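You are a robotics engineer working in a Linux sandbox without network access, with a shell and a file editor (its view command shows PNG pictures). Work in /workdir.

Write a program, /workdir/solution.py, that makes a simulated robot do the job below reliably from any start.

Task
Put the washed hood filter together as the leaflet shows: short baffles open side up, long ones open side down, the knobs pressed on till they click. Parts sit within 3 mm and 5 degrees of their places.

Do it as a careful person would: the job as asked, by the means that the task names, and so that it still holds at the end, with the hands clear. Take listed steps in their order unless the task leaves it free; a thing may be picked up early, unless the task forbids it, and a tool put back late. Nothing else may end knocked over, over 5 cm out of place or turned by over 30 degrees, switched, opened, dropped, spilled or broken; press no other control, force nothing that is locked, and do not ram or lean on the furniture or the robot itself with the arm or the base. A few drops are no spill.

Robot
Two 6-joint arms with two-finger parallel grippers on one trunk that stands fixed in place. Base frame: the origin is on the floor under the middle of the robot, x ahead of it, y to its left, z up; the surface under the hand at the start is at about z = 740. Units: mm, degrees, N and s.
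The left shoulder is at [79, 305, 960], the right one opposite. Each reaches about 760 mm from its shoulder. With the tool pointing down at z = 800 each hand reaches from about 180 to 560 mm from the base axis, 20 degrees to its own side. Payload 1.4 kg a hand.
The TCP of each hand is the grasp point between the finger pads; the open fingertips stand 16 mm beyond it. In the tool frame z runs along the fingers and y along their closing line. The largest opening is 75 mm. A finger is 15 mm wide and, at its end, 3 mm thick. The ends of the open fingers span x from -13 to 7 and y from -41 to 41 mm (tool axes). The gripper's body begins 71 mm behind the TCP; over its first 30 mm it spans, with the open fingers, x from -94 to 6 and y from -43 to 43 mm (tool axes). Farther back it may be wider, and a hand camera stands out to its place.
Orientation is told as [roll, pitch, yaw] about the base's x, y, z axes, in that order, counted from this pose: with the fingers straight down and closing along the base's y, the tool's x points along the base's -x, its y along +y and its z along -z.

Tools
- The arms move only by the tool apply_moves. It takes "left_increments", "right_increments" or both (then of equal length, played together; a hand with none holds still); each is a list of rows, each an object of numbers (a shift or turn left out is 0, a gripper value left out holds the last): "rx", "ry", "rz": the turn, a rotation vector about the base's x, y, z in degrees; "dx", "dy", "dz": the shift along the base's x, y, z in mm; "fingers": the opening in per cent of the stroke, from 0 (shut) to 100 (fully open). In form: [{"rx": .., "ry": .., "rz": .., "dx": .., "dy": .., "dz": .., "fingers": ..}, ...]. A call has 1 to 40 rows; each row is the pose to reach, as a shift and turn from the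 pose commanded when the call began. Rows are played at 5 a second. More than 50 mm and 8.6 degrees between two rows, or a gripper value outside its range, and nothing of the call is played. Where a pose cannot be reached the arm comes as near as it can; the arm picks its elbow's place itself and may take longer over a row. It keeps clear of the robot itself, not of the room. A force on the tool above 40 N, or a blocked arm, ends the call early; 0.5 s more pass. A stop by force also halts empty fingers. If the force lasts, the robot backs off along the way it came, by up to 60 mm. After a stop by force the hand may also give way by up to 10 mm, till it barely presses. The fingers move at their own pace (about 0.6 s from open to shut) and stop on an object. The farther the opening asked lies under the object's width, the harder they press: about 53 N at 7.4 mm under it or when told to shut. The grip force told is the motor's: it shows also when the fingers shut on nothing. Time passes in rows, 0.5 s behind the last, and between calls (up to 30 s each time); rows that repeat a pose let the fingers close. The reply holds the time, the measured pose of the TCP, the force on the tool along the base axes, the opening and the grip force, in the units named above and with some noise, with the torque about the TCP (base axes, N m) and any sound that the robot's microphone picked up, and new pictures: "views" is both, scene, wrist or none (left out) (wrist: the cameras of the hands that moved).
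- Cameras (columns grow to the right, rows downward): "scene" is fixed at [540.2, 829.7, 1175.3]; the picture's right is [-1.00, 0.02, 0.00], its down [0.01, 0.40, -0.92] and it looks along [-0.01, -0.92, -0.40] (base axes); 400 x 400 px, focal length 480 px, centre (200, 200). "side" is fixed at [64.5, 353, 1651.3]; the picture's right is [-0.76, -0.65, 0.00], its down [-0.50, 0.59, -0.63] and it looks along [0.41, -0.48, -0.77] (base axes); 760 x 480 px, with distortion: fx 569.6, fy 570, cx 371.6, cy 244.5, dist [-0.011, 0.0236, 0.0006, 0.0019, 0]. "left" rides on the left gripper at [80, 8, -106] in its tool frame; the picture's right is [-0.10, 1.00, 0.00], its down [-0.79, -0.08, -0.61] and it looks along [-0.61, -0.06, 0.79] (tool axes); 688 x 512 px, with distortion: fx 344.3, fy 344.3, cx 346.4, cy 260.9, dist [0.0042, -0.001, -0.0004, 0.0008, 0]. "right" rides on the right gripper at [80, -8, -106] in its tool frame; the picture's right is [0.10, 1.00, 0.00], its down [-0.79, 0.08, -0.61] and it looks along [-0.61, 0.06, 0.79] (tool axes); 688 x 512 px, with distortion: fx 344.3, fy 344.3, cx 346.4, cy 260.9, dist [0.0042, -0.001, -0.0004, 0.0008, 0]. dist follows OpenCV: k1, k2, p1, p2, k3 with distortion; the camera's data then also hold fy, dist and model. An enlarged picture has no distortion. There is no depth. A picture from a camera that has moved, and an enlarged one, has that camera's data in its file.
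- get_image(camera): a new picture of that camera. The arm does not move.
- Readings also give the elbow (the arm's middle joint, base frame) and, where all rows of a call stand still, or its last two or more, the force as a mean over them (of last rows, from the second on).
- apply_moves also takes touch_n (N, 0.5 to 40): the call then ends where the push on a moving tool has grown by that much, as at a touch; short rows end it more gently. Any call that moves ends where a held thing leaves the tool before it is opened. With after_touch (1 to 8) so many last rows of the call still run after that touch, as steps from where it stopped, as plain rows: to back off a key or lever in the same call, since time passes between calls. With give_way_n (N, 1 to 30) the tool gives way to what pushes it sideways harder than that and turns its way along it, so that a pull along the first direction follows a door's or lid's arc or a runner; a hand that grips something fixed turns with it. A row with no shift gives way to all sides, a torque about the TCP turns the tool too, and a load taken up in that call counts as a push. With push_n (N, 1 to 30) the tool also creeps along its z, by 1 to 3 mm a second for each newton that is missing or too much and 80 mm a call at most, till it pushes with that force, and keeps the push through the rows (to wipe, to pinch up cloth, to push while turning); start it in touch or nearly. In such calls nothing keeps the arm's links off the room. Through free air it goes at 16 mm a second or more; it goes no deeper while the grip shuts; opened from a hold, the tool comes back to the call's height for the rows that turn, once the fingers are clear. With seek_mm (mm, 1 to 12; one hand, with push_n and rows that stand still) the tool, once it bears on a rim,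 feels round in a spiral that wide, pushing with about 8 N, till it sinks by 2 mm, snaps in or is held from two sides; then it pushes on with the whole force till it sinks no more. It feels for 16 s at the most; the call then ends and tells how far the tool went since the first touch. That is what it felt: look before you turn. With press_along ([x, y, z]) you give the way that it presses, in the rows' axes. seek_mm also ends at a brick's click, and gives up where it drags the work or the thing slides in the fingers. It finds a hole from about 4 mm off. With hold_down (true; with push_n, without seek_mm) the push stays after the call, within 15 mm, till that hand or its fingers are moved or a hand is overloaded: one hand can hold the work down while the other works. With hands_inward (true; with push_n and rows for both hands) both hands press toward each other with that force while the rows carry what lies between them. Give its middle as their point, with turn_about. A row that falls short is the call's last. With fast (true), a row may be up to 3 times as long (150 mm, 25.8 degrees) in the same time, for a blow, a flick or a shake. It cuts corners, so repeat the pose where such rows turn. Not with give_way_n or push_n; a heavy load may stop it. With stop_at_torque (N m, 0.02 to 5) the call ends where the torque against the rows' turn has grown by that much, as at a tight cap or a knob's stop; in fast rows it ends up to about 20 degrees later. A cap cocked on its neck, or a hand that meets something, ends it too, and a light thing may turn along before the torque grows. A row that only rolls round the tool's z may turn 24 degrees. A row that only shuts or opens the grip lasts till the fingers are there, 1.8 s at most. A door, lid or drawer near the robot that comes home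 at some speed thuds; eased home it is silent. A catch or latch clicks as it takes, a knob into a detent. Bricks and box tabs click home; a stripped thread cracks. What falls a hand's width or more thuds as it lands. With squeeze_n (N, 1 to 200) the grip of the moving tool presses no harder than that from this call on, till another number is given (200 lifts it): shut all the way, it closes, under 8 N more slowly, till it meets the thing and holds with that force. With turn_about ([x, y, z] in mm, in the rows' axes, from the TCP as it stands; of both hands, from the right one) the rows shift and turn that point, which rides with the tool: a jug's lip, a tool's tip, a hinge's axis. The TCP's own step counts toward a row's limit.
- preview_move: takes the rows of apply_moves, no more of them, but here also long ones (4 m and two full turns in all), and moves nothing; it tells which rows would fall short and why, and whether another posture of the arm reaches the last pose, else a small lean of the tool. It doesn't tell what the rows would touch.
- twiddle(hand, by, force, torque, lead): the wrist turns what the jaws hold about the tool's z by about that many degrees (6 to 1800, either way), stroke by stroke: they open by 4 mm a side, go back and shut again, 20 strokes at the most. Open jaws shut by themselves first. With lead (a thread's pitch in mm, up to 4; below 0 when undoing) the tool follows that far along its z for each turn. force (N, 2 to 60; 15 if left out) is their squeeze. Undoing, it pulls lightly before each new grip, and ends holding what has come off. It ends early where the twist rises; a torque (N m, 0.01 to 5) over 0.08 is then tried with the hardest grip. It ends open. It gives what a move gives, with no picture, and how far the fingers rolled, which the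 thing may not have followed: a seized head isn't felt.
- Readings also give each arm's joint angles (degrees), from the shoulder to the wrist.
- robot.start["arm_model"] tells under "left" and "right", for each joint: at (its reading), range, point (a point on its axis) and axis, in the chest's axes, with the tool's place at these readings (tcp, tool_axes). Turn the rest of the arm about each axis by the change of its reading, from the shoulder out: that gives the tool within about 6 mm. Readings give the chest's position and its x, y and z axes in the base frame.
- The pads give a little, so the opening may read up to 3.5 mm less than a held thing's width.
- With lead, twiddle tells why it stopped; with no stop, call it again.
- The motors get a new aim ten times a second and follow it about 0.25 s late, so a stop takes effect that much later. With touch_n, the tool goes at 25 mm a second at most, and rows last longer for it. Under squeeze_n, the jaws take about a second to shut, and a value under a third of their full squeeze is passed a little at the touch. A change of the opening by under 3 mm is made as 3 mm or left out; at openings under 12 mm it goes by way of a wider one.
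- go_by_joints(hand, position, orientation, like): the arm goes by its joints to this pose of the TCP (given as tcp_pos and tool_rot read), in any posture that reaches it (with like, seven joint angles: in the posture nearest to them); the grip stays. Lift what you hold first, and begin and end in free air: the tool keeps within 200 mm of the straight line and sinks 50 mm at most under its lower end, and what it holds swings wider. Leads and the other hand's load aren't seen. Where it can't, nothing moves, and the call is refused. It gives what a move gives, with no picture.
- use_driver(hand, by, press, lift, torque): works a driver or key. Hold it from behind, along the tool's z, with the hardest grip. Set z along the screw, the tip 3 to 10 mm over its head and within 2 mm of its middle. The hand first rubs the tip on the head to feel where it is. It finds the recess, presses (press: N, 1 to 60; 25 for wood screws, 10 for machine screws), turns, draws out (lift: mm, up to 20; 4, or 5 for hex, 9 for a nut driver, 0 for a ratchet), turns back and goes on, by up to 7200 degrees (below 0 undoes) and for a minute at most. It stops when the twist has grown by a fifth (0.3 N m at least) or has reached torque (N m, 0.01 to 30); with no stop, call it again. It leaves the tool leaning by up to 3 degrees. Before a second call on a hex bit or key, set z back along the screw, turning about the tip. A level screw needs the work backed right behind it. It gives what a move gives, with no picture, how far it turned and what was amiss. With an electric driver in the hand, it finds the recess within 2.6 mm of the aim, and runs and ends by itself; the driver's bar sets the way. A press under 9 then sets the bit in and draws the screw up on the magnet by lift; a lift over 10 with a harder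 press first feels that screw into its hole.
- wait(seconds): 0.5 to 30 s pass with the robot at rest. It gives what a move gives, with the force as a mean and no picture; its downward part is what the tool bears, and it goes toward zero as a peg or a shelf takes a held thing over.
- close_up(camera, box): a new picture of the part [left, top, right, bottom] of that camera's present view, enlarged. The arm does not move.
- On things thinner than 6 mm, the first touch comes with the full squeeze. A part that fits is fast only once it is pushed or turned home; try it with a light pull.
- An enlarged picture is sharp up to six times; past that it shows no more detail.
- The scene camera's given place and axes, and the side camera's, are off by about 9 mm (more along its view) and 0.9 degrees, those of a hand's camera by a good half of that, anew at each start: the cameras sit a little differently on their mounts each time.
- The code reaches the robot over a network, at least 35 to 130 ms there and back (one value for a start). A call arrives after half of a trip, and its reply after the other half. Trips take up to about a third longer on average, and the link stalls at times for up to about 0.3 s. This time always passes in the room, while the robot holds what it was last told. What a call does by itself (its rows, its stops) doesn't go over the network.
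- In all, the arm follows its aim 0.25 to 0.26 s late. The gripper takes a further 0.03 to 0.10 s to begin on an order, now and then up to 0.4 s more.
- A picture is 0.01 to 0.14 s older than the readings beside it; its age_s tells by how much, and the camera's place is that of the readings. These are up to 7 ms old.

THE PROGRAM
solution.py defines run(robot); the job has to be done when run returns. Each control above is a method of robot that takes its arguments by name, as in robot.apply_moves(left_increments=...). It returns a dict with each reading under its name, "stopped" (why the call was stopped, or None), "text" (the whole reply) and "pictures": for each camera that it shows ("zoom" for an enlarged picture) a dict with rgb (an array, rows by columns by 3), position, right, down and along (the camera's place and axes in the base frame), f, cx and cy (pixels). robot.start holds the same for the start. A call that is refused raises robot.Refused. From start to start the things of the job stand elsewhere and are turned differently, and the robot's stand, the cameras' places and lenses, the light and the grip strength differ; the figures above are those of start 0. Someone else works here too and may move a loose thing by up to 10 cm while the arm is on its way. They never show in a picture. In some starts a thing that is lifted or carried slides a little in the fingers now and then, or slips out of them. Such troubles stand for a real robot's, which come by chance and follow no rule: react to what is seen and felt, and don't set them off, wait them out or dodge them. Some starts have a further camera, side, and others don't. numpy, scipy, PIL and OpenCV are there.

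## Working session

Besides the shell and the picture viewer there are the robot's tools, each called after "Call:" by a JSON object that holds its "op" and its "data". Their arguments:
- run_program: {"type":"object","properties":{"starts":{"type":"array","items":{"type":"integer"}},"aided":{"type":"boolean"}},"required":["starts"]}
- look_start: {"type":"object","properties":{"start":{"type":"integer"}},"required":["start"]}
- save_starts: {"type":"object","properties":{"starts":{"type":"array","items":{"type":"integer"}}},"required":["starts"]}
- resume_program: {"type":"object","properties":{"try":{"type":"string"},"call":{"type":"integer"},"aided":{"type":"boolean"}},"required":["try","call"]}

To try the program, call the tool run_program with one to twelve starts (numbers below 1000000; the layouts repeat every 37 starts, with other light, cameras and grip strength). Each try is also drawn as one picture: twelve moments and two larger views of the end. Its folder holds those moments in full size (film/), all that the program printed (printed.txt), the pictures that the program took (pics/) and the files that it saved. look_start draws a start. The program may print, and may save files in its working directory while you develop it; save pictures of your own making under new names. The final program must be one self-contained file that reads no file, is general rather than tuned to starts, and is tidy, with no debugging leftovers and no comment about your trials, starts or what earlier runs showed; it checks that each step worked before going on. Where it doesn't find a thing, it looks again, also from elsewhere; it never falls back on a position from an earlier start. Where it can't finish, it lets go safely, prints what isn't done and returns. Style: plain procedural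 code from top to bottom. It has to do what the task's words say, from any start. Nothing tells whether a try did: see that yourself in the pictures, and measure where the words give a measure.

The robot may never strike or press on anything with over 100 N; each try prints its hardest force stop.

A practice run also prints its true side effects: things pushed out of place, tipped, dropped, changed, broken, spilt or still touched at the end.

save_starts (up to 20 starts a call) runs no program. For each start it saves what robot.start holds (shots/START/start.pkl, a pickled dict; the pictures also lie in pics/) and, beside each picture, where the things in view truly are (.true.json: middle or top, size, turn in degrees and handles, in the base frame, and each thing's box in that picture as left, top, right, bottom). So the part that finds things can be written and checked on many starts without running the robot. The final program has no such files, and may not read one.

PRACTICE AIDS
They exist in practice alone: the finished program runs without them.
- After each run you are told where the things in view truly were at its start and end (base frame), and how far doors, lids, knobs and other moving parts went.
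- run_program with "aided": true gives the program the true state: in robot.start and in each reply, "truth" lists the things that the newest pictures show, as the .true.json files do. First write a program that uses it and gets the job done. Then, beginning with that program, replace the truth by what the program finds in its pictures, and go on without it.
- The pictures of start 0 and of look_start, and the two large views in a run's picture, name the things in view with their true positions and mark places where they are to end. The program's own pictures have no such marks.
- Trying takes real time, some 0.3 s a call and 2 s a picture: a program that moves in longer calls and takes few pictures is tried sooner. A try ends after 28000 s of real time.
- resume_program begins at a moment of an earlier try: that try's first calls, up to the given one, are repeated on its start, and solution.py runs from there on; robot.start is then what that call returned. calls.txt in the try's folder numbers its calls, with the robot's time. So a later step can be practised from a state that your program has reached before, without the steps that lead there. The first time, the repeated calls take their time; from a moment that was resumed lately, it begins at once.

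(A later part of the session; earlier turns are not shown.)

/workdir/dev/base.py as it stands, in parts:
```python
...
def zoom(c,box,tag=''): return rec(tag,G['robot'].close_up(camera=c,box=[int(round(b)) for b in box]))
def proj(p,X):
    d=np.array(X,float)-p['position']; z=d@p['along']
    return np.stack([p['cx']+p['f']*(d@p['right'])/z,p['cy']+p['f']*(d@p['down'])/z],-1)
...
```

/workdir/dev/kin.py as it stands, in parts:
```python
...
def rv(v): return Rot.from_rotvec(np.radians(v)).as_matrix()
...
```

Call:
{"op": "run_program", "data": {"starts": [0,9,17], "aided": true}}

```text
start 0: the program ran to its end; ended at 60 s after 34 calls; force stops 0; side effects: none; picture: runs/004_start0/film.png
truly, at the start (base frame, mm): filter frame middle [577.0, -62.0, 763.0], turned -90.0 degrees; short baffle middle [380.0, 278.0, 750.0], turned 2.0 degrees; short baffle middle [443.0, 284.0, 750.0], turned 0.0 degrees; short baffle middle [506.0, 281.0, 750.0], turned 2.0 degrees; short baffle middle [569.0, 287.0, 750.0], turned 0.0 degrees; short baffle middle [632.0, 284.0, 750.0], turned 2.0 degrees; long baffle middle [448.0, -390.0, 750.0], turned -13.0 degrees; long baffle middle [510.0, -400.0, 750.0], turned -11.0 degrees; long baffle middle [571.0, -417.0, 750.0], turned -13.0 degrees; long baffle middle [634.0, -426.0, 750.0], turned -11.0 degrees; clamp bar middle [356.0, -54.0, 762.0], turned -85.0 degrees; clamp bar middle [404.0, -50.0, 762.0], turned -85.0 degrees; black snap knob middle [404.0, -296.0, 754.0], turned -102.0 degrees; black snap knob middle [392.0, -349.0, 754.0], turned -102.0 degrees; black snap knob middle [381.0, -402.0, 754.0], turned -102.0 degrees; black snap knob middle [370.0, -454.0, 754.0], turned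 -102.0 degrees
truly, at the end (base frame, mm): filter frame middle [577.0, -62.0, 763.0], turned -90.0 degrees; short baffle middle [380.0, 278.0, 750.0], turned 2.0 degrees; short baffle middle [443.0, 284.0, 750.0], turned 0.0 degrees; short baffle middle [506.0, 281.0, 750.0], turned 2.0 degrees; short baffle middle [569.0, 287.0, 750.0], turned 0.0 degrees; short baffle middle [632.0, 284.0, 750.0], turned 2.0 degrees; long baffle middle [448.0, -390.0, 750.0], turned -13.0 degrees; long baffle middle [510.0, -400.0, 750.0], turned -11.0 degrees; long baffle middle [571.0, -417.0, 750.0], turned -13.0 degrees; long baffle middle [634.0, -426.0, 750.0], turned -11.0 degrees; clamp bar middle [356.0, -54.0, 762.0], turned -85.0 degrees; clamp bar middle [404.0, -50.0, 762.0], turned -85.0 degrees; black snap knob middle [404.0, -296.0, 754.0], turned -102.0 degrees; black snap knob middle [392.0, -349.0, 754.0], turned -102.0 degrees; black snap knob middle [381.0, -402.0, 754.0], turned -102.0 degrees; black snap knob middle [370.0, -454.0, 754.0], turned -102.0 degrees
9141235
left [34.13 53.22 55.3  39.94 84.68 -8.58] err [-1.93 -0.37  3.45  0.2  -0.28  0.43] [-3.0, 1.1, -0.5] 14.2 31.29316782951355
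left [ 38.45  64.76  36.57  50.2  110.82  33.24] err [ 1.92 -0.76  5.64 -0.25 -0.45 -0.4 ] [1.5, -0.6, 0.8] 16.5 35.2731192111969
left [ 30.18  52.14  64.79  31.35  79.59 -16.29] err [-0.13 -0.98 -2.85  0.03  0.14  0.09] [5.4, -4.4, 1.0] 18.9 39.428709268569946
left [ 38.72  65.02  26.02  70.37 104.72  63.02] err [-1.43  2.93 -4.67  0.42  0.97 -0.21] [7.4, -5.7, 2.0] 22.1 44.76714086532593
left [ 35.73  56.16  59.25  33.29 104.44  45.69] err [-4.1   2.45  0.6   0.03 -0.17  0.16] [-8.7, 6.8, -1.4] 23.6 48.83519387245178
left [ 40.87  51.17  45.92  64.22 106.8   40.54] err [ 0.37  2.91 -5.3   0.08  0.33  0.29] [-6.0, 6.2, -3.4] 25.1 51.762855529785156
left [ 38.16  58.05  46.91  50.32 108.02  33.92] err [-1.71 -1.38  2.1  -0.35  0.25 -0.03] [-9.0, 8.1, -1.6] 26.3 54.50452947616577
right [ 27.02  53.84  52.03  56.26 106.15  82.72] err [-0.74 -0.81  1.35 -0.08  0.05  0.28] [-5.8, -3.2, -1.3] 32.0 63.82465124130249
right [ 24.54  56.53  51.78  47.92  80.33 -20.87] err [-0.35  0.79  1.95 -0.02 -0.23 -0.15] [-12.1, -4.9, -1.5] 36.2 71.12550592422485
right [ 22.24  34.74  84.3   32.68  91.48 -14.06] err [-0.38 -0.42 -1.73  0.04  0.17  0.71] [2.6, 1.1, 1.0] 37.7 75.2607593536377
right [28.9  59.79 48.71 47.75 96.89 15.25] err [-1.7  -3.22  2.5   0.11 -0.1   0.14] [-5.4, -3.6, 0.2] 39.5 78.6534469127655
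right [ 19.92  55.01  50.85  51.81  81.43 -19.95] err [-1.15 -0.1  -4.2  -0.16  0.18  0.04] [-1.8, -0.1, -0.2] 41.4 82.13611793518066
right [ 31.09  39.95  63.37  59.23 102.84  35.29] err [ 2.   -0.13 -4.33  0.29  0.11  0.58] [3.0, 0.7, -0.6] 43.7 87.48591446876526
right [24.9  51.6  42.37 71.58 91.19  4.6 ] err [-0.39  0.54  2.44  0.21 -0.57 -0.05] [-5.8, -1.6, -1.6] 45.4 90.85071587562561
right [ 33.6   46.68  52.19  69.86 111.87  61.86] err [-0.35 -1.04  1.19  0.51  0.14  0.31] [-2.4, -1.6, 0.1] 47.8 94.79454231262207
right [ 28.84  59.94  40.94  65.75 107.88  87.71] err [-2.34 -0.55  0.67 -0.51  0.39  0.5 ] [-11.3, -7.0, -2.3] 49.6 98.68576645851135
right [ 16.63  57.13  44.53  57.87  79.5  -26.03] err [ 0.63  2.27  2.76 -0.25 -0.4  -0.15] [10.5, 3.2, 0.7] 53.6 106.1086483001709
right [26.45 48.32 46.82 68.9  97.91 25.7 ] err [ 0.88 -1.88 -4.7  -0.09  0.27  0.22] [-9.8, -5.4, -3.7] 55.9 110.2600269317627
right [28.4  41.92 74.78 34.31 89.63 -5.14] err [ 1.94 -2.32  0.16 -0.31  0.26 -0.54] [-5.3, -2.5, -1.1] 58.0 114.41504645347595

start 9: the program ran to its end; ended at 61 s after 34 calls; force stops 0; side effects: none; picture: runs/004_start9/film.png
truly, at the start (base frame, mm): filter frame middle [564.0, 42.0, 763.0], turned -90.0 degrees; short baffle middle [485.0, 417.0, 750.0], turned -3.0 degrees; short baffle middle [548.0, 417.0, 750.0], turned -5.0 degrees; short baffle middle [611.0, 408.0, 750.0], turned -3.0 degrees; short baffle middle [674.0, 408.0, 750.0], turned -5.0 degrees; short baffle middle [737.0, 400.0, 750.0], turned -3.0 degrees; long baffle middle [461.0, -301.0, 750.0], turned -13.0 degrees; long baffle middle [524.0, -310.0, 750.0], turned -11.0 degrees; long baffle middle [585.0, -327.0, 750.0], turned -13.0 degrees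; long baffle middle [647.0, -335.0, 750.0], turned -11.0 degrees; clamp bar middle [350.0, 74.0, 762.0], turned -91.0 degrees; clamp bar middle [398.0, 73.0, 762.0], turned -91.0 degrees; black snap knob middle [417.0, -207.0, 754.0], turned -102.0 degrees; black snap knob middle [406.0, -260.0, 754.0], turned -102.0 degrees; black snap knob middle [395.0, -313.0, 754.0], turned -102.0 degrees; black snap knob middle [384.0, -365.0, 754.0], turned -102.0 degrees
truly, at the end (base frame, mm): filter frame middle [564.0, 42.0, 763.0], turned -90.0 degrees; short baffle middle [485.0, 417.0, 750.0], turned -3.0 degrees; short baffle middle [548.0, 417.0, 750.0], turned -5.0 degrees; short baffle middle [611.0, 408.0, 750.0], turned -3.0 degrees; short baffle middle [674.0, 408.0, 750.0], turned -5.0 degrees; short baffle middle [737.0, 400.0, 750.0], turned -3.0 degrees; long baffle middle [461.0, -301.0, 750.0], turned -13.0 degrees; long baffle middle [524.0, -310.0, 750.0], turned -11.0 degrees; long baffle middle [585.0, -327.0, 750.0], turned -13.0 degrees; long baffle middle [647.0, -335.0, 750.0], turned -11.0 degrees; clamp bar middle [350.0, 74.0, 762.0], turned -91.0 degrees; clamp bar middle [398.0, 73.0, 762.0], turned -91.0 degrees; black snap knob middle [417.0, -207.0, 754.0], turned -102.0 degrees; black snap knob middle [406.0, -260.0, 754.0], turned -102.0 degrees; black snap knob middle [395.0, -313.0, 754.0], turned -102.0 degrees; black snap knob middle [384.0, -365.0, 754.0], turned -102.0 degrees
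0.3   0.02] [2.1, -1.6, 0.3] 16.0 30.027247667312622
left [30.93 67.05 32.27 54.97 90.72  1.5 ] err [-1.36  2.5   2.54  0.6   0.16  0.68] [-3.4, 2.4, -1.1] 17.3 34.00428915023804
left [25.84 37.21 85.49 28.75 92.38 -2.63] err [-3.62 -5.17 -3.4  -0.21  0.36 -0.16] [8.8, -4.4, 0.6] 18.9 37.464187145233154
left [31.29 57.17 41.5  63.44 91.    3.11] err [-2.22 -0.13  0.21  0.29 -0.46 -0.03] [-5.9, 4.1, -1.9] 20.1 40.521443605422974
left [ 33.73  40.31  74.4   35.04 102.53  20.4 ] err [-0.1   0.14 -4.63  0.11  0.62 -0.18] [4.2, -1.1, 1.0] 21.7 43.79019522666931
left [ 17.57  24.62  97.47  28.5   77.72 -20.66] err [ 1.15 -4.91 -2.14 -0.03 -0.03 -0.04] [0.1, 0.0, -1.3] 23.5 48.19407820701599
left [ 30.69  62.62  30.68  79.78 108.05  68.61] err [ 0.73  0.01  4.48 -0.23 -0.32 -0.16] [7.6, -5.4, 1.2] 26.8 53.6797297000885
left [ 30.12  33.06  87.08  32.63  95.93 -10.49] err [-1.89 -0.94 -1.57  0.1   0.41  0.32] [5.4, -3.6, 0.7] 30.0 58.54014301300049
right [32.14 58.84 42.19 56.34 95.74 40.57] err [-1.14 -1.18  4.3   0.36 -0.14  0.06] [-5.5, -4.4, -1.0] 35.0 67.01622319221497
right [ 35.66  48.62  66.54  32.24 101.5   17.3 ] err [ 0.22 -0.4  -2.06 -0.06  0.56 -0.22] [4.7, 3.4, -0.6] 36.7 71.57838678359985
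right [ 37.24  54.66  42.33  63.69 104.18  34.94] err [-0.75  0.31  3.32  0.27 -0.2   0.16] [-6.1, -6.2, -0.9] 38.1 74.5111756324768
right [ 30.95  57.63  47.43  55.88 100.65  56.81] err [ 0.54 -0.07  4.46 -0.02 -0.37  0.13] [0.8, 1.1, 1.2] 39.7 77.60033941268921
right [34.74 50.63 57.68 39.94 87.84 -3.49] err [ 0.84 -1.02 -4.08 -0.46  0.3  -0.55] [0.5, -0.3, 0.1] 42.6 82.24209403991699
right [36.42 33.07 84.9  28.34 98.14 60.66] err [ 1.16  0.6  -3.51 -0.17  0.34  0.4 ] [7.8, 4.8, -0.6] 45.5 88.01958394050598
right [34.31 48.15 54.37 55.36 90.   -0.  ] err [ 0.01 -0.23  2.03 -0.04 -0.11 -0.25] [-3.9, -3.0, -0.7] 48.1 92.33855295181274
right [33.87 52.82 56.95 39.85 96.04 65.13] err [ 1.27 -0.99  3.07  0.05 -0.21  0.07] [-0.8, -1.3, 0.6] 50.9 96.65548753738403
right [34.85 67.08 35.74 50.44 94.01  7.91] err [ 0.48 -0.03  0.78  0.07 -0.15 -0.28] [6.8, 4.8, 0.5] 53.5 102.43894839286804
right [ 40.33  31.7   82.6   38.31 105.01  26.55] err [ 0.14  1.68 -1.35  0.04  0.26  0.36] [3.2, 2.6, 0.3] 55.1 107.04542994499207
right [35.28 62.68 36.16 58.69 97.86 18.29] err [-3.51  1.41  0.31  0.09 -0.35 -0.42] [-6.6, -3.5, -1.6] 56.6 110.00125527381897
right [37.33 40.71 75.35 30.76 87.82 -3.33] err [-0.88 -1.71 -3.7  -0.42  0.36 -0.76] [3.6, 2.1, -0.2] 58.2 114.06358909606934

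start 17: the program ran to its end; ended at 52 s after 34 calls; force stops 0; side effects: none; picture: runs/004_start17/film.png
truly, at the start (base frame, mm): filter frame middle [526.0, 146.0, 763.0], turned -89.0 degrees; short baffle middle [335.0, 474.0, 750.0], turned 10.0 degrees; short baffle middle [396.0, 487.0, 750.0], turned 8.0 degrees; short baffle middle [459.0, 493.0, 750.0], turned 10.0 degrees; short baffle middle [521.0, 507.0, 750.0], turned 8.0 degrees; short baffle middle [584.0, 512.0, 750.0], turned 10.0 degrees; long baffle middle [410.0, -203.0, 750.0], turned -3.0 degrees; long baffle middle [473.0, -201.0, 750.0], turned -1.0 degrees; long baffle middle [536.0, -206.0, 750.0], turned -3.0 degrees; long baffle middle [599.0, -204.0, 750.0], turned -1.0 degrees; clamp bar middle [294.0, 144.0, 762.0], turned -92.0 degrees; clamp bar middle [342.0, 142.0, 762.0], turned -92.0 degrees; black snap knob middle [349.0, -118.0, 754.0], turned -92.0 degrees; black snap knob middle [348.0, -172.0, 754.0], turned -92.0 degrees; black snap knob middle [347.0, -226.0, 754.0], turned -92.0 degrees; black snap knob middle [345.0, -280.0, 754.0], turned -92.0 degrees
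truly, at the end (base frame, mm): filter frame middle [526.0, 146.0, 763.0], turned -89.0 degrees; short baffle middle [335.0, 474.0, 750.0], turned 10.0 degrees; short baffle middle [396.0, 487.0, 750.0], turned 8.0 degrees; short baffle middle [459.0, 493.0, 750.0], turned 10.0 degrees; short baffle middle [521.0, 507.0, 750.0], turned 8.0 degrees; short baffle middle [584.0, 512.0, 750.0], turned 10.0 degrees; long baffle middle [410.0, -203.0, 750.0], turned -3.0 degrees; long baffle middle [473.0, -201.0, 750.0], turned -1.0 degrees; long baffle middle [536.0, -206.0, 750.0], turned -3.0 degrees; long baffle middle [599.0, -204.0, 750.0], turned -1.0 degrees; clamp bar middle [294.0, 144.0, 762.0], turned -92.0 degrees; clamp bar middle [342.0, 142.0, 762.0], turned -92.0 degrees; black snap knob middle [349.0, -118.0, 754.0], turned -92.0 degrees; black snap knob middle [348.0, -172.0, 754.0], turned -92.0 degrees; black snap knob middle [347.0, -226.0, 754.0], turned -92.0 degrees; black snap knob middle [345.0, -280.0, 754.0], turned -92.0 degrees
17 -0.37 -0.34 -0.54] [-3.8, 3.2, -0.8] 13.6 30.32156205177307
left [13.06 56.39 42.52 76.   89.97  7.18] err [-0.93  0.9   3.13  0.01 -0.54  0.26] [-10.9, 2.2, -3.0] 15.7 34.94738841056824
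left [ 38.59  22.64  98.97  40.83 120.06   5.6 ] err [ 0.18 -0.27 -1.26 -0.3   0.56  0.02] [2.2, -2.8, -0.7] 17.8 38.7716851234436
left [ 19.53  25.71 101.34  29.74 106.43  33.4 ] err [-0.17 -0.26  3.16  0.07 -0.52 -0.12] [-0.1, 0.1, 1.6] 20.1 43.127708196640015
left [17.92 54.31 43.12 78.09 90.61  7.75] err [ 0.1  -0.42  1.78  0.2  -0.61  0.27] [-6.6, 2.5, -2.2] 22.2 46.53363800048828
left [16.11 39.94 73.96 50.7  94.13 14.64] err [-0.22 -1.7  -0.83 -0.09  0.55 -0.51] [4.4, -1.0, 1.2] 23.8 50.77576732635498
left [  8.66  23.9  104.    28.7   91.2   48.43] err [-1.25 -1.54 -0.54  0.28  0.43 -0.54] [5.9, -1.2, 0.3] 25.9 54.92810916900635
left [ 17.64  52.58  43.5   76.52 100.42  54.28] err [-2.87  0.68  1.84 -0.21 -0.21 -0.08] [-7.8, 3.0, -1.9] 27.4 58.18325090408325
right [43.69 34.99 80.88 30.15 87.42 -4.25] err [-0.86 -2.92  0.03 -0.2   0.17 -0.43] [-2.9, -3.0, -0.7] 32.5 67.16614961624146
right [44.44 36.33 82.19 28.02 93.95  5.94] err [ 1.47 -0.63  4.33  0.4  -0.25  0.09] [1.1, -0.3, 1.1] 34.0 71.70207810401917
right [37.96 41.66 69.82 34.48 85.78 -6.23] err [ 0.43 -0.09  1.48 -0.01 -0.34 -0.45] [-2.5, -2.1, -0.7] 35.3 74.7753574848175
right [39.1  40.04 72.85 35.31 85.34 -0.68] err [ 2.33  0.63 -2.38 -0.32 -0.34  0.31] [2.9, 2.6, 0.0] 36.4 77.5508484840393
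right [ 36.69  42.17  64.65  43.79  83.75 -10.94] err [-0.09 -0.54  2.65  0.27 -0.46 -0.47] [-3.1, -1.4, -0.6] 37.8 80.57863879203796
right [39.41 49.34 54.71 47.05 86.13 -6.97] err [-0.58 -0.62  1.12  0.17  0.08  0.22] [-4.0, -3.3, -1.3] 39.0 84.39580345153809
right [42.46 42.53 72.65 33.52 91.71  2.81] err [ 0.24  0.39 -2.49 -0.28  0.48  0.18] [3.9, 2.9, 0.5] 40.3 87.29905080795288
right [42.59 40.93 70.1  36.51 95.86  9.12] err [-0.37 -1.2  -5.76 -0.47  0.44  0.43] [0.2, 0.0, -0.8] 41.6 90.54846811294556
right [39.34 43.03 72.08 32.42 85.32 -7.31] err [-0.2   0.46  4.03  0.26 -0.35 -0.08] [-8.0, -5.9, -0.4] 43.0 93.7657721042633
right [ 43.1   42.95  71.6   33.65  91.55 -49.84] err [-0.24 -0.7  -2.73 -0.06  0.53 -0.03] [2.0, 1.3, -0.5] 45.5 99.48487210273743
right [41.8  49.85 48.54 59.24 89.32 -1.66] err [-0.37 -0.1   1.85 -0.32 -0.2   0.15] [-3.8, -2.0, -1.9] 48.1 103.55270743370056
right [42.45 42.6  65.12 43.55 87.09 -5.29] err [ 1.94 -1.02 -1.88 -0.2   0.18 -0.5 ] [4.0, 3.2, -0.2] 49.4 106.72436165809631
```

```bash
cd /workdir; ls -la --time-style=full-iso runs/*/solution.py runs/*/film.png; cat runs/*_start9/printed.txt | cut -c1-170
```

```text
-rw-r--r-- 1 agent agent  761248 1970-01-01 00:00:00.000000000 +0000 runs/002_start0/film.png
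-rw-r--r-- 1 agent agent     905 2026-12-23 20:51:43.831029426 +0000 runs/002_start0/solution.py
-rw-r--r-- 1 agent agent 1087279 1970-01-01 00:00:00.000000000 +0000 runs/003_start0/film.png
-rw-r--r-- 1 agent agent    1190 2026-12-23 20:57:40.677847406 +0000 runs/003_start0/solution.py
-rw-r--r-- 1 agent agent 1227984 1970-01-01 00:00:00.000000000 +0000 runs/004_start0/film.png
-rw-r--r-- 1 agent agent    1579 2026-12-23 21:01:49.962668028 +0000 runs/004_start0/solution.py
-rw-r--r-- 1 agent agent 1176594 1970-01-01 00:00:00.000000000 +0000 runs/004_start17/film.png
-rw-r--r-- 1 agent agent    1579 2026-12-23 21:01:51.165243136 +0000 runs/004_start17/solution.py
-rw-r--r-- 1 agent agent 1200242 1970-01-01 00:00:00.000000000 +0000 runs/004_start9/film.png
-rw-r--r-- 1 agent agent    1579 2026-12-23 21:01:41.311987163 +0000 runs/004_start9/solution.py
left [24.59 43.02 77.66 25.86 88.62 -2.08] err [-1.    1.07  1.73  0.08  0.17  0.38] [-3.8, 2.4, 0.3] 5.2 10.85961651802063
left [ 37.1   31.67  93.21  32.33 113.63  99.68] err [ 0.48  0.26 -2.1   0.13  0.09 -0.1 ] [5.7, -5.0, -1.0] 8.7 17.74099087715149
left [ 24.22  42.57  76.72  32.28  81.16 -15.84] err [-0.94 -0.23  1.18 -0.23 -0.51 -0.  ] [-3.8, 0.4, 0.4] 12.7 23.47817850112915
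left [29.56 40.78 67.44 53.26 99.59 26.44] err [-1.46  3.16 -3.64 -0.09  0.18 -0.29] [-0.7, 1.5, -1.8] 14.6 27.291611433029175
left [28.25 61.26 39.55 60.87 92.71  8.13] err [-2.25 -1.35  3.22 -0.01 -0.3   0.02] [2.1, -1.6, 0.3] 16.0 30.027247667312622
left [30.93 67.05 32.27 54.97 90.72  1.5 ] err [-1.36  2.5   2.54  0.6   0.16  0.68] [-3.4, 2.4, -1.1] 17.3 34.00428915023804
left [25.84 37.21 85.49 28.75 92.38 -2.63] err [-3.62 -5.17 -3.4  -0.21  0.36 -0.16] [8.8, -4.4, 0.6] 18.9 37.464187145233154
left [31.29 57.17 41.5  63.44 91.    3.11] err [-2.22 -0.13  0.21  0.29 -0.46 -0.03] [-5.9, 4.1, -1.9] 20.1 40.521443605422974
left [ 33.73  40.31  74.4   35.04 102.53  20.4 ] err [-0.1   0.14 -4.63  0.11  0.62 -0.18] [4.2, -1.1, 1.0] 21.7 43.79019522666931
left [ 17.57  24.62  97.47  28.5   77.72 -20.66] err [ 1.15 -4.91 -2.14 -0.03 -0.03 -0.04] [0.1, 0.0, -1.3] 23.5 48.19407820701599
left [ 30.69  62.62  30.68  79.78 108.05  68.61] err [ 0.73  0.01  4.48 -0.23 -0.32 -0.16] [7.6, -5.4, 1.2] 26.8 53.6797297000885
left [ 30.12  33.06  87.08  32.63  95.93 -10.49] err [-1.89 -0.94 -1.57  0.1   0.41  0.32] [5.4, -3.6, 0.7] 30.0 58.54014301300049
right [32.14 58.84 42.19 56.34 95.74 40.57] err [-1.14 -1.18  4.3   0.36 -0.14  0.06] [-5.5, -4.4, -1.0] 35.0 67.01622319221497
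right [ 35.66  48.62  66.54  32.24 101.5   17.3 ] err [ 0.22 -0.4  -2.06 -0.06  0.56 -0.22] [4.7, 3.4, -0.6] 36.7 71.57838678359985
right [ 37.24  54.66  42.33  63.69 104.18  34.94] err [-0.75  0.31  3.32  0.27 -0.2   0.16] [-6.1, -6.2, -0.9] 38.1 74.5111756324768
right [ 30.95  57.63  47.43  55.88 100.65  56.81] err [ 0.54 -0.07  4.46 -0.02 -0.37  0.13] [0.8, 1.1, 1.2] 39.7 77.60033941268921
right [34.74 50.63 57.68 39.94 87.84 -3.49] err [ 0.84 -1.02 -4.08 -0.46  0.3  -0.55] [0.5, -0.3, 0.1] 42.6 82.24209403991699
right [36.42 33.07 84.9  28.34 98.14 60.66] err [ 1.16  0.6  -3.51 -0.17  0.34  0.4 ] [7.8, 4.8, -0.6] 45.5 88.01958394050598
right [34.31 48.15 54.37 55.36 90.   -0.  ] err [ 0.01 -0.23  2.03 -0.04 -0.11 -0.25] [-3.9, -3.0, -0.7] 48.1 92.33855295181274
right [33.87 52.82 56.95 39.85 96.04 65.13] err [ 1.27 -0.99  3.07  0.05 -0.21  0.07] [-0.8, -1.3, 0.6] 50.9 96.65548753738403
right [34.85 67.08 35.74 50.44 94.01  7.91] err [ 0.48 -0.03  0.78  0.07 -0.15 -0.28] [6.8, 4.8, 0.5] 53.5 102.43894839286804
right [ 40.33  31.7   82.6   38.31 105.01  26.55] err [ 0.14  1.68 -1.35  0.04  0.26  0.36] [3.2, 2.6, 0.3] 55.1 107.04542994499207
right [35.28 62.68 36.16 58.69 97.86 18.29] err [-3.51  1.41  0.31  0.09 -0.35 -0.42] [-6.6, -3.5, -1.6] 56.6 110.00125527381897
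right [37.33 40.71 75.35 30.76 87.82 -3.33] err [-0.88 -1.71 -3.7  -0.42  0.36 -0.76] [3.6, 2.1, -0.2] 58.2 114.06358909606934
```

```bash
cd /workdir; python3 -c "
import cv2,numpy as np,glob
f=sorted(glob.glob('runs/004_start*/pics/*zoom.png')); print(f)
a=[cv2.resize(cv2.imread(x),(688,512)) for x in f[:18:2]]
cv2.imwrite('/workdir/dev/m.png',np.vstack([np.hstack(a[i:i+3]) for i in (0,3,6)]))
"
```

```text
['runs/004_start0/pics/005_zoom.png', 'runs/004_start0/pics/011_zoom.png', 'runs/004_start0/pics/018_zoom.png', 'runs/004_start0/pics/025_zoom.png', 'runs/004_start0/pics/032_zoom.png', 'runs/004_start0/pics/038_zoom.png', 'runs/004_start17/pics/005_zoom.png', 'runs/004_start17/pics/011_zoom.png', 'runs/004_start17/pics/017_zoom.png', 'runs/004_start17/pics/025_zoom.png', 'runs/004_start17/pics/031_zoom.png', 'runs/004_start17/pics/037_zoom.png', 'runs/004_start9/pics/005_zoom.png', 'runs/004_start9/pics/011_zoom.png', 'runs/004_start9/pics/017_zoom.png', 'runs/004_start9/pics/025_zoom.png', 'runs/004_start9/pics/031_zoom.png', 'runs/004_start9/pics/038_zoom.png']
```

View /workdir/dev/m.png

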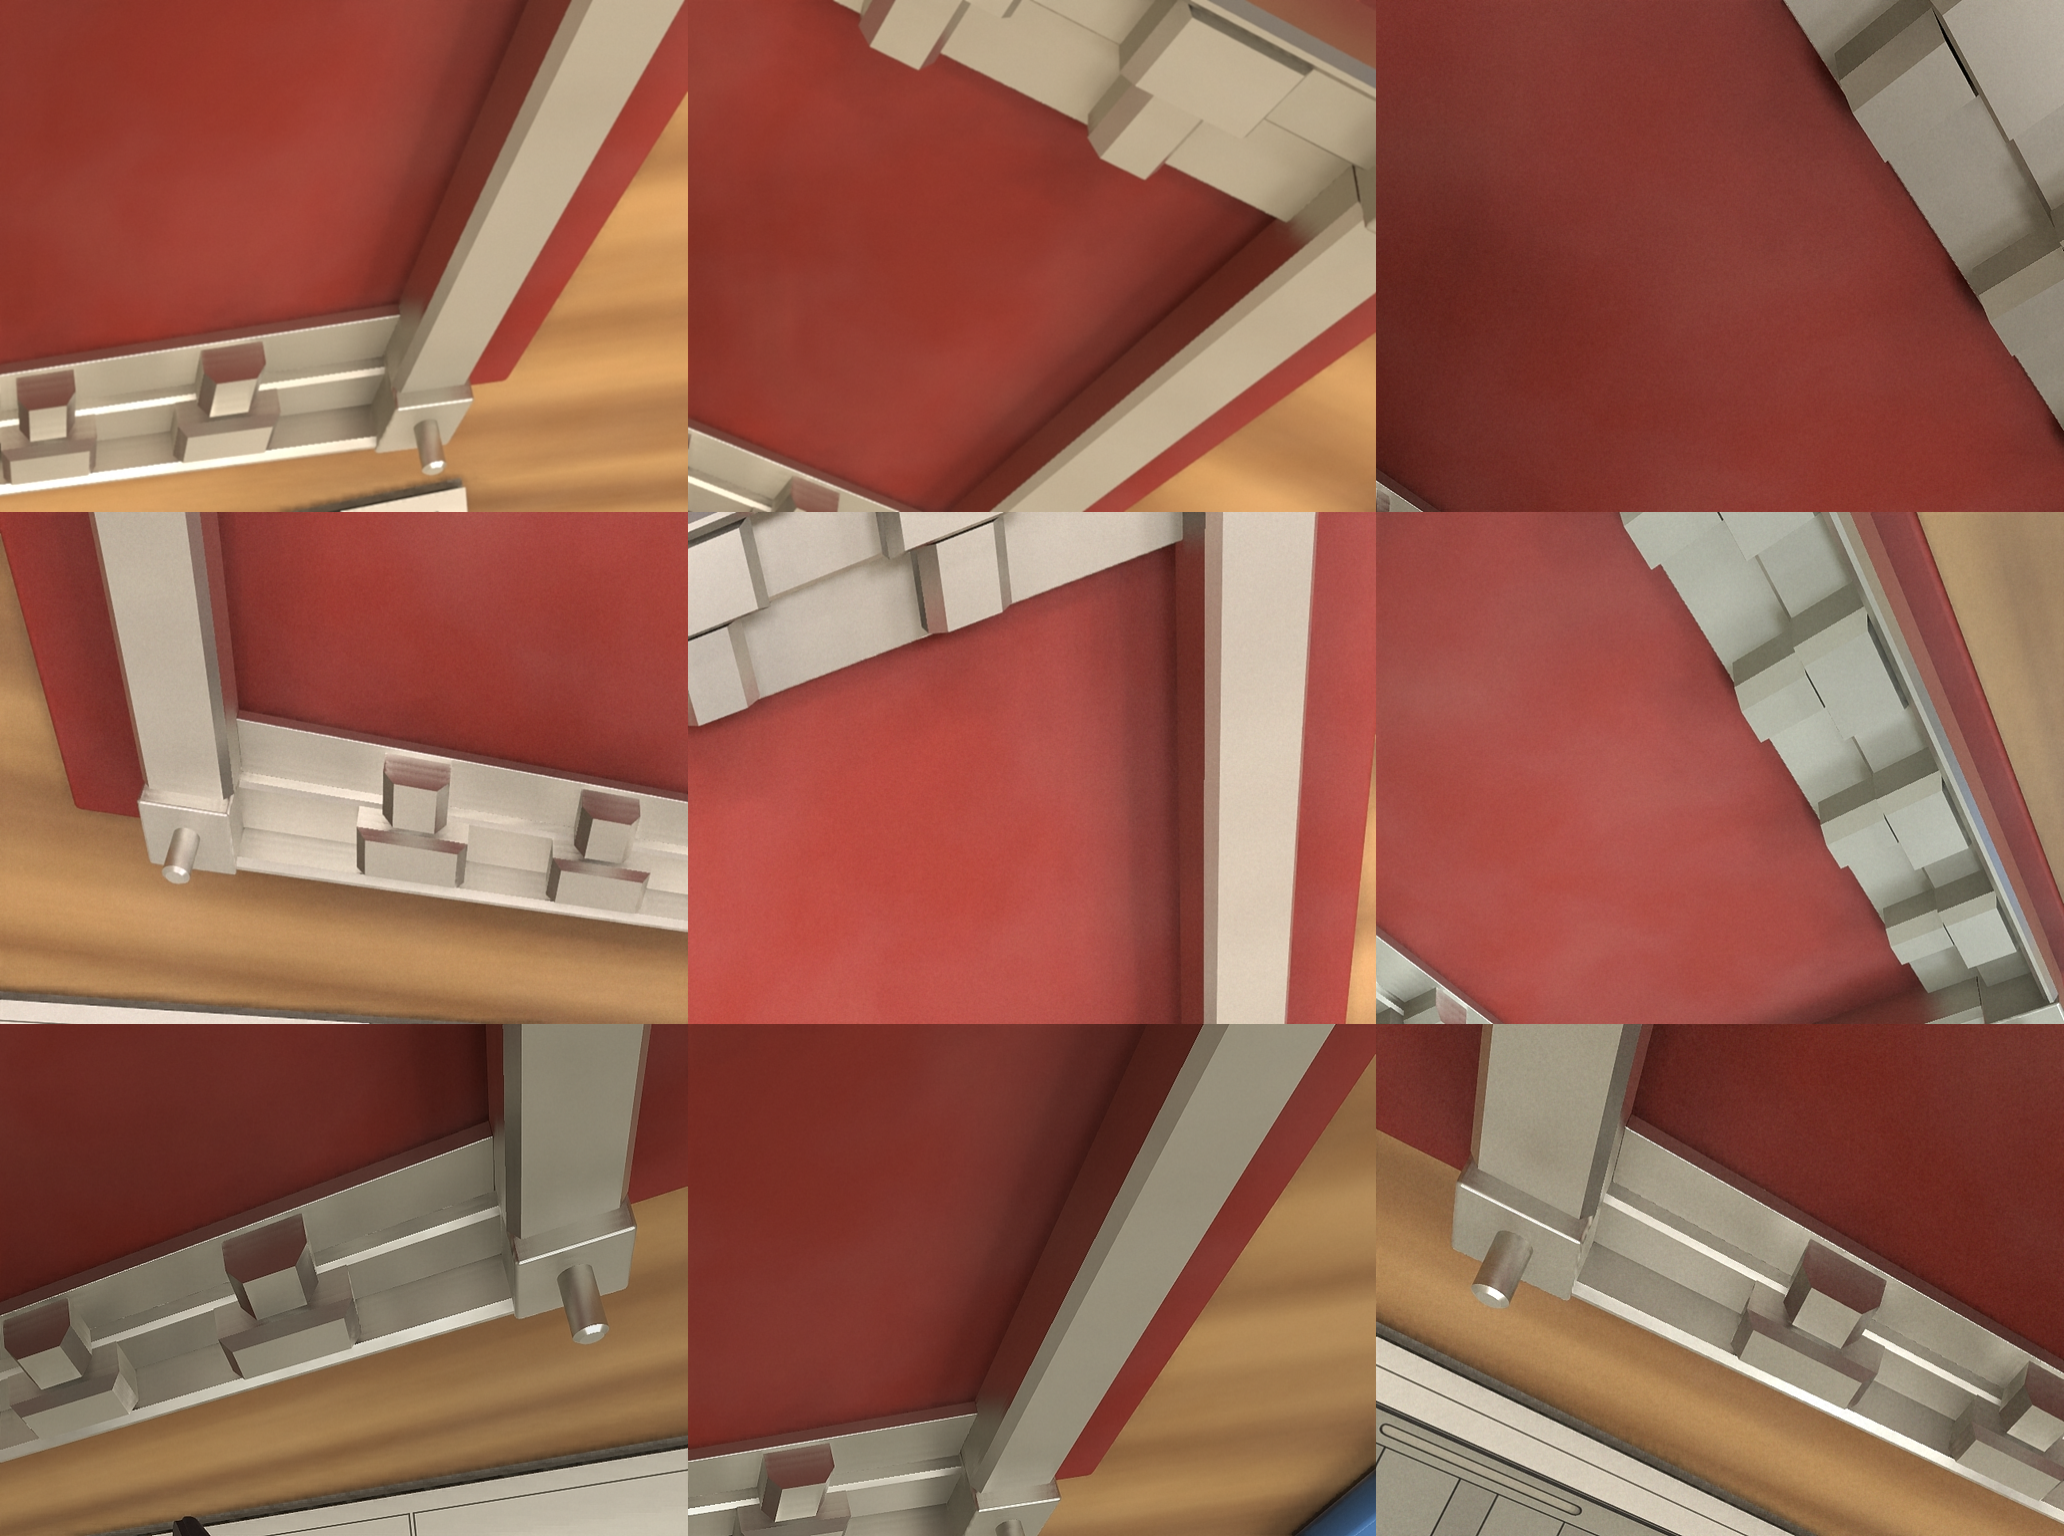

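```bash
cd /workdir; python3 -c "
import cv2,numpy as np
a=cv2.imread('runs/002_start0/pics/006_zoom.png')
def crop(x,y,w=190,h=150,s=5):
    c=cv2.resize(a[y:y+h,x:x+w],None,fx=s,fy=s,interpolation=cv2.INTER_CUBIC)
    c=np.clip((c.astype(float)-30)*1.7,0,255).astype(np.uint8)
    for i in range(0,w,10):
        cv2.line(c,(i*s+2,0),(i*s+2,8),(0,255,255)); 
        if i%20==0: cv2.putText(c,str(x+i),(i*s-8,22),0,.45,(0,255,255))
    for i in range(0,h,10):
        cv2.line(c,(0,i*s+2),(8,i*s+2),(0,255,255)); cv2.putText(c,str(y+i),(10,i*s+6),0,.45,(0,255,255))
    return c
cv2.imwrite('dev/m.png',np.vstack([np.hstack([crop(120,150),crop(330,0)]),np.hstack([crop(290,310),crop(470,120)])]))
"
```

```text
(no output)
```

View /workdir/dev/m.png

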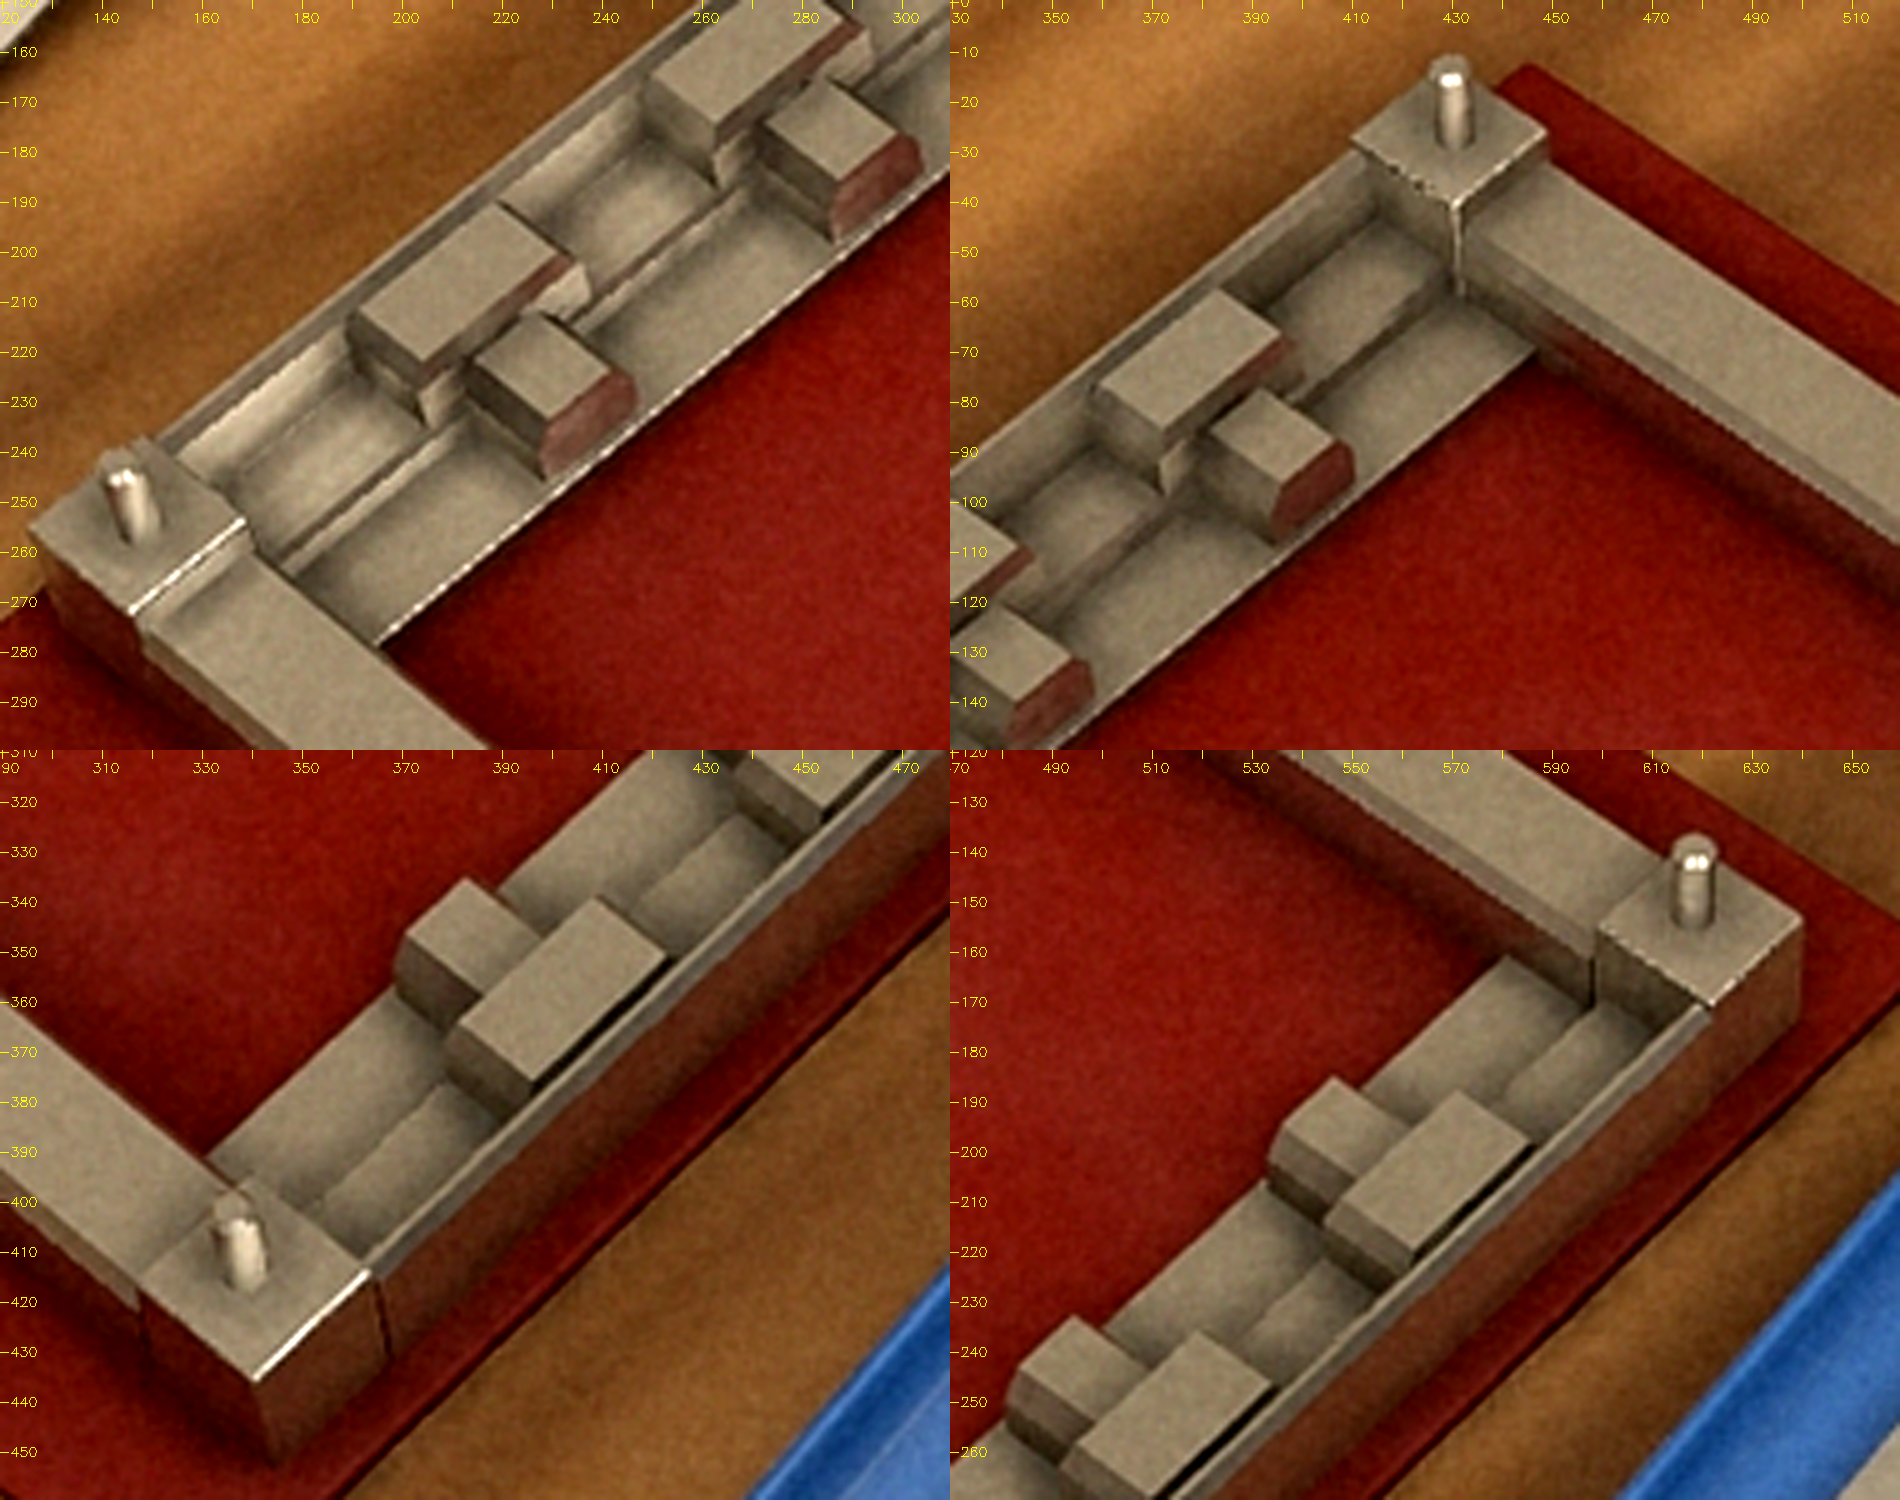

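```bash
cd /workdir/dev; cat > ba0.py <<'E'
from base import *
import json
from scipy.optimize import least_squares
p={k:(np.array(v) if isinstance(v,list) else v) for k,v in json.load(open('../runs/002_start0/pics/006_zoom.json')).items()}
C={'TL':(120,150,0,0,1,1),'TR':(330,0,950,0,1,-1),'BL':(290,310,0,750,-1,1),'BR':(470,120,950,750,-1,-1)}
O={('pxo','pyo','pz'):dict(TL=(30,526),BL=(256,1380),BR=(1803,918)),
('pxo','pyi','pz'):dict(TL=(140,437),TR=(1352,137),BL=(370,1270),BR=(1712,1004)),
('pxi','pyo','pz'):dict(TL=(132,612),TR=(1547,131),BL=(141,1284)),
('pxi','pyi','pz'):dict(TL=(245,519),TR=(1455,203),BL=(252,1179),BR=(1598,925)),
('sx','sy','sz'):dict(TL=(120,465),TR=(1449,68),BL=(232,1208),BR=(1694,848)),
('bxo','byo','bz'):dict(TL=(355,308),TR=(1222,287),BL=(527,1080),BR=(1531,1140)),
('bxo','byi','bz'):dict(TL=(497,203),TR=(1097,381),BL=(667,953),BR=(1406,1254)),
('bxi','byo','bz'):dict(TL=(422,362),TR=(1288,335),BL=(457,1023),BR=(1457,1090)),
('bxi','byi','bz'):dict(TL=(566,253),TR=(1160,428),BL=(597,896),BR=(1333,1202)),
('txo','tyo','tz'):dict(TL=(475,366),TR=(1267,387)),
('txo','tyi','tz'):dict(TL=(541,312),TR=(1210,432)),
('txi','tyo','tz'):dict(TL=(546,421),TR=(1335,435),BL=(406,931),BR=(1335,1077)),
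('txi','tyi','tz'):dict(TL=(611,367),TR=(1279,479),BL=(464,878),BR=(1280,1123)),
('txi','tyo2','tz2'):dict(TL=(541,445),TR=(1351,450),BL=(396,960)),
('txi','tyi2','tz2'):dict(TL=(632,378),TR=(1272,510),BR=(1268,1155)),
('txi','tyo2','lz'):dict(TL=(545,478),TR=(1353,478)),
('txi','tyi2','lz'):dict(TL=(636,408),TR=(1273,542)),
('lx','pyi','lz'):dict(TR=(1535,352),BR=(1508,955)),
('pxo','pyo','zero'):dict(BL=(276,1468),BR=(1802,1005)),
('bxi2','byo2','bz2'):dict(TL=(421,392)),('bxi2','byi2','bz2'):dict(TL=(586,270),TR=(1160,458)),
('bxi2','byo2','stz'):dict(TL=(426,424)),('bxi2','byi2','stz'):dict(TL=(590,300),TR=(1165,495)),
}
names=sorted({n for k in O for n in k}-{'pxo','pyo','zero'})
def res(x):
    v=dict(zip(names,x[6:])); v.update(pxo=100.5,pyo=142,zero=0); out=[]
    for k,o in O.items():
        for c,(X,Y) in o.items():
            x0,y0,ox,oy,sx,sy=C[c]
            P=rv(x[3:6])@np.array([sx*v[k[0]],sy*v[k[1]],v[k[2]]])+x[:3]+[577,-62,744]
            out+=list(proj(p,P)-[x0+(X-ox-2)/5,y0+(Y-oy-2)/5])
    return np.r_[out,1e-3*(x[6:]-x00[6:]),(v['sz']-38)]
x00=np.r_[np.zeros(6),[{'x':85,'y':90}.get(n[1],20) for n in names]]
s=least_squares(res,x00); print(s.x[:6],np.std(s.fun)); print({n:round(float(v),1) for n,v in zip(names,s.x[6:])})
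E
python3 ba0.py
```

```text
[ 7.49 -0.5  -5.72 -0.04 -0.24 -0.41] 0.4667118481179424
{'bxi': 82.6, 'bxi2': 81.8, 'bxo': 95.6, 'byi': 65.8, 'byi2': 64.2, 'byo': 90.4, 'byo2': 92.4, 'bz': 19.5, 'bz2': 15.2, 'lx': 64.3, 'lz': 2.7, 'pxi': 80.1, 'pyi': 122.6, 'pz': 21.5, 'stz': 7.9, 'sx': 88.7, 'sy': 132.4, 'sz': 36.9, 'txi': 66.4, 'txo': 80.3, 'tyi': 72.9, 'tyi2': 70.4, 'tyo': 84.0, 'tyo2': 86.0, 'tz': 15.0, 'tz2': 10.5}
```

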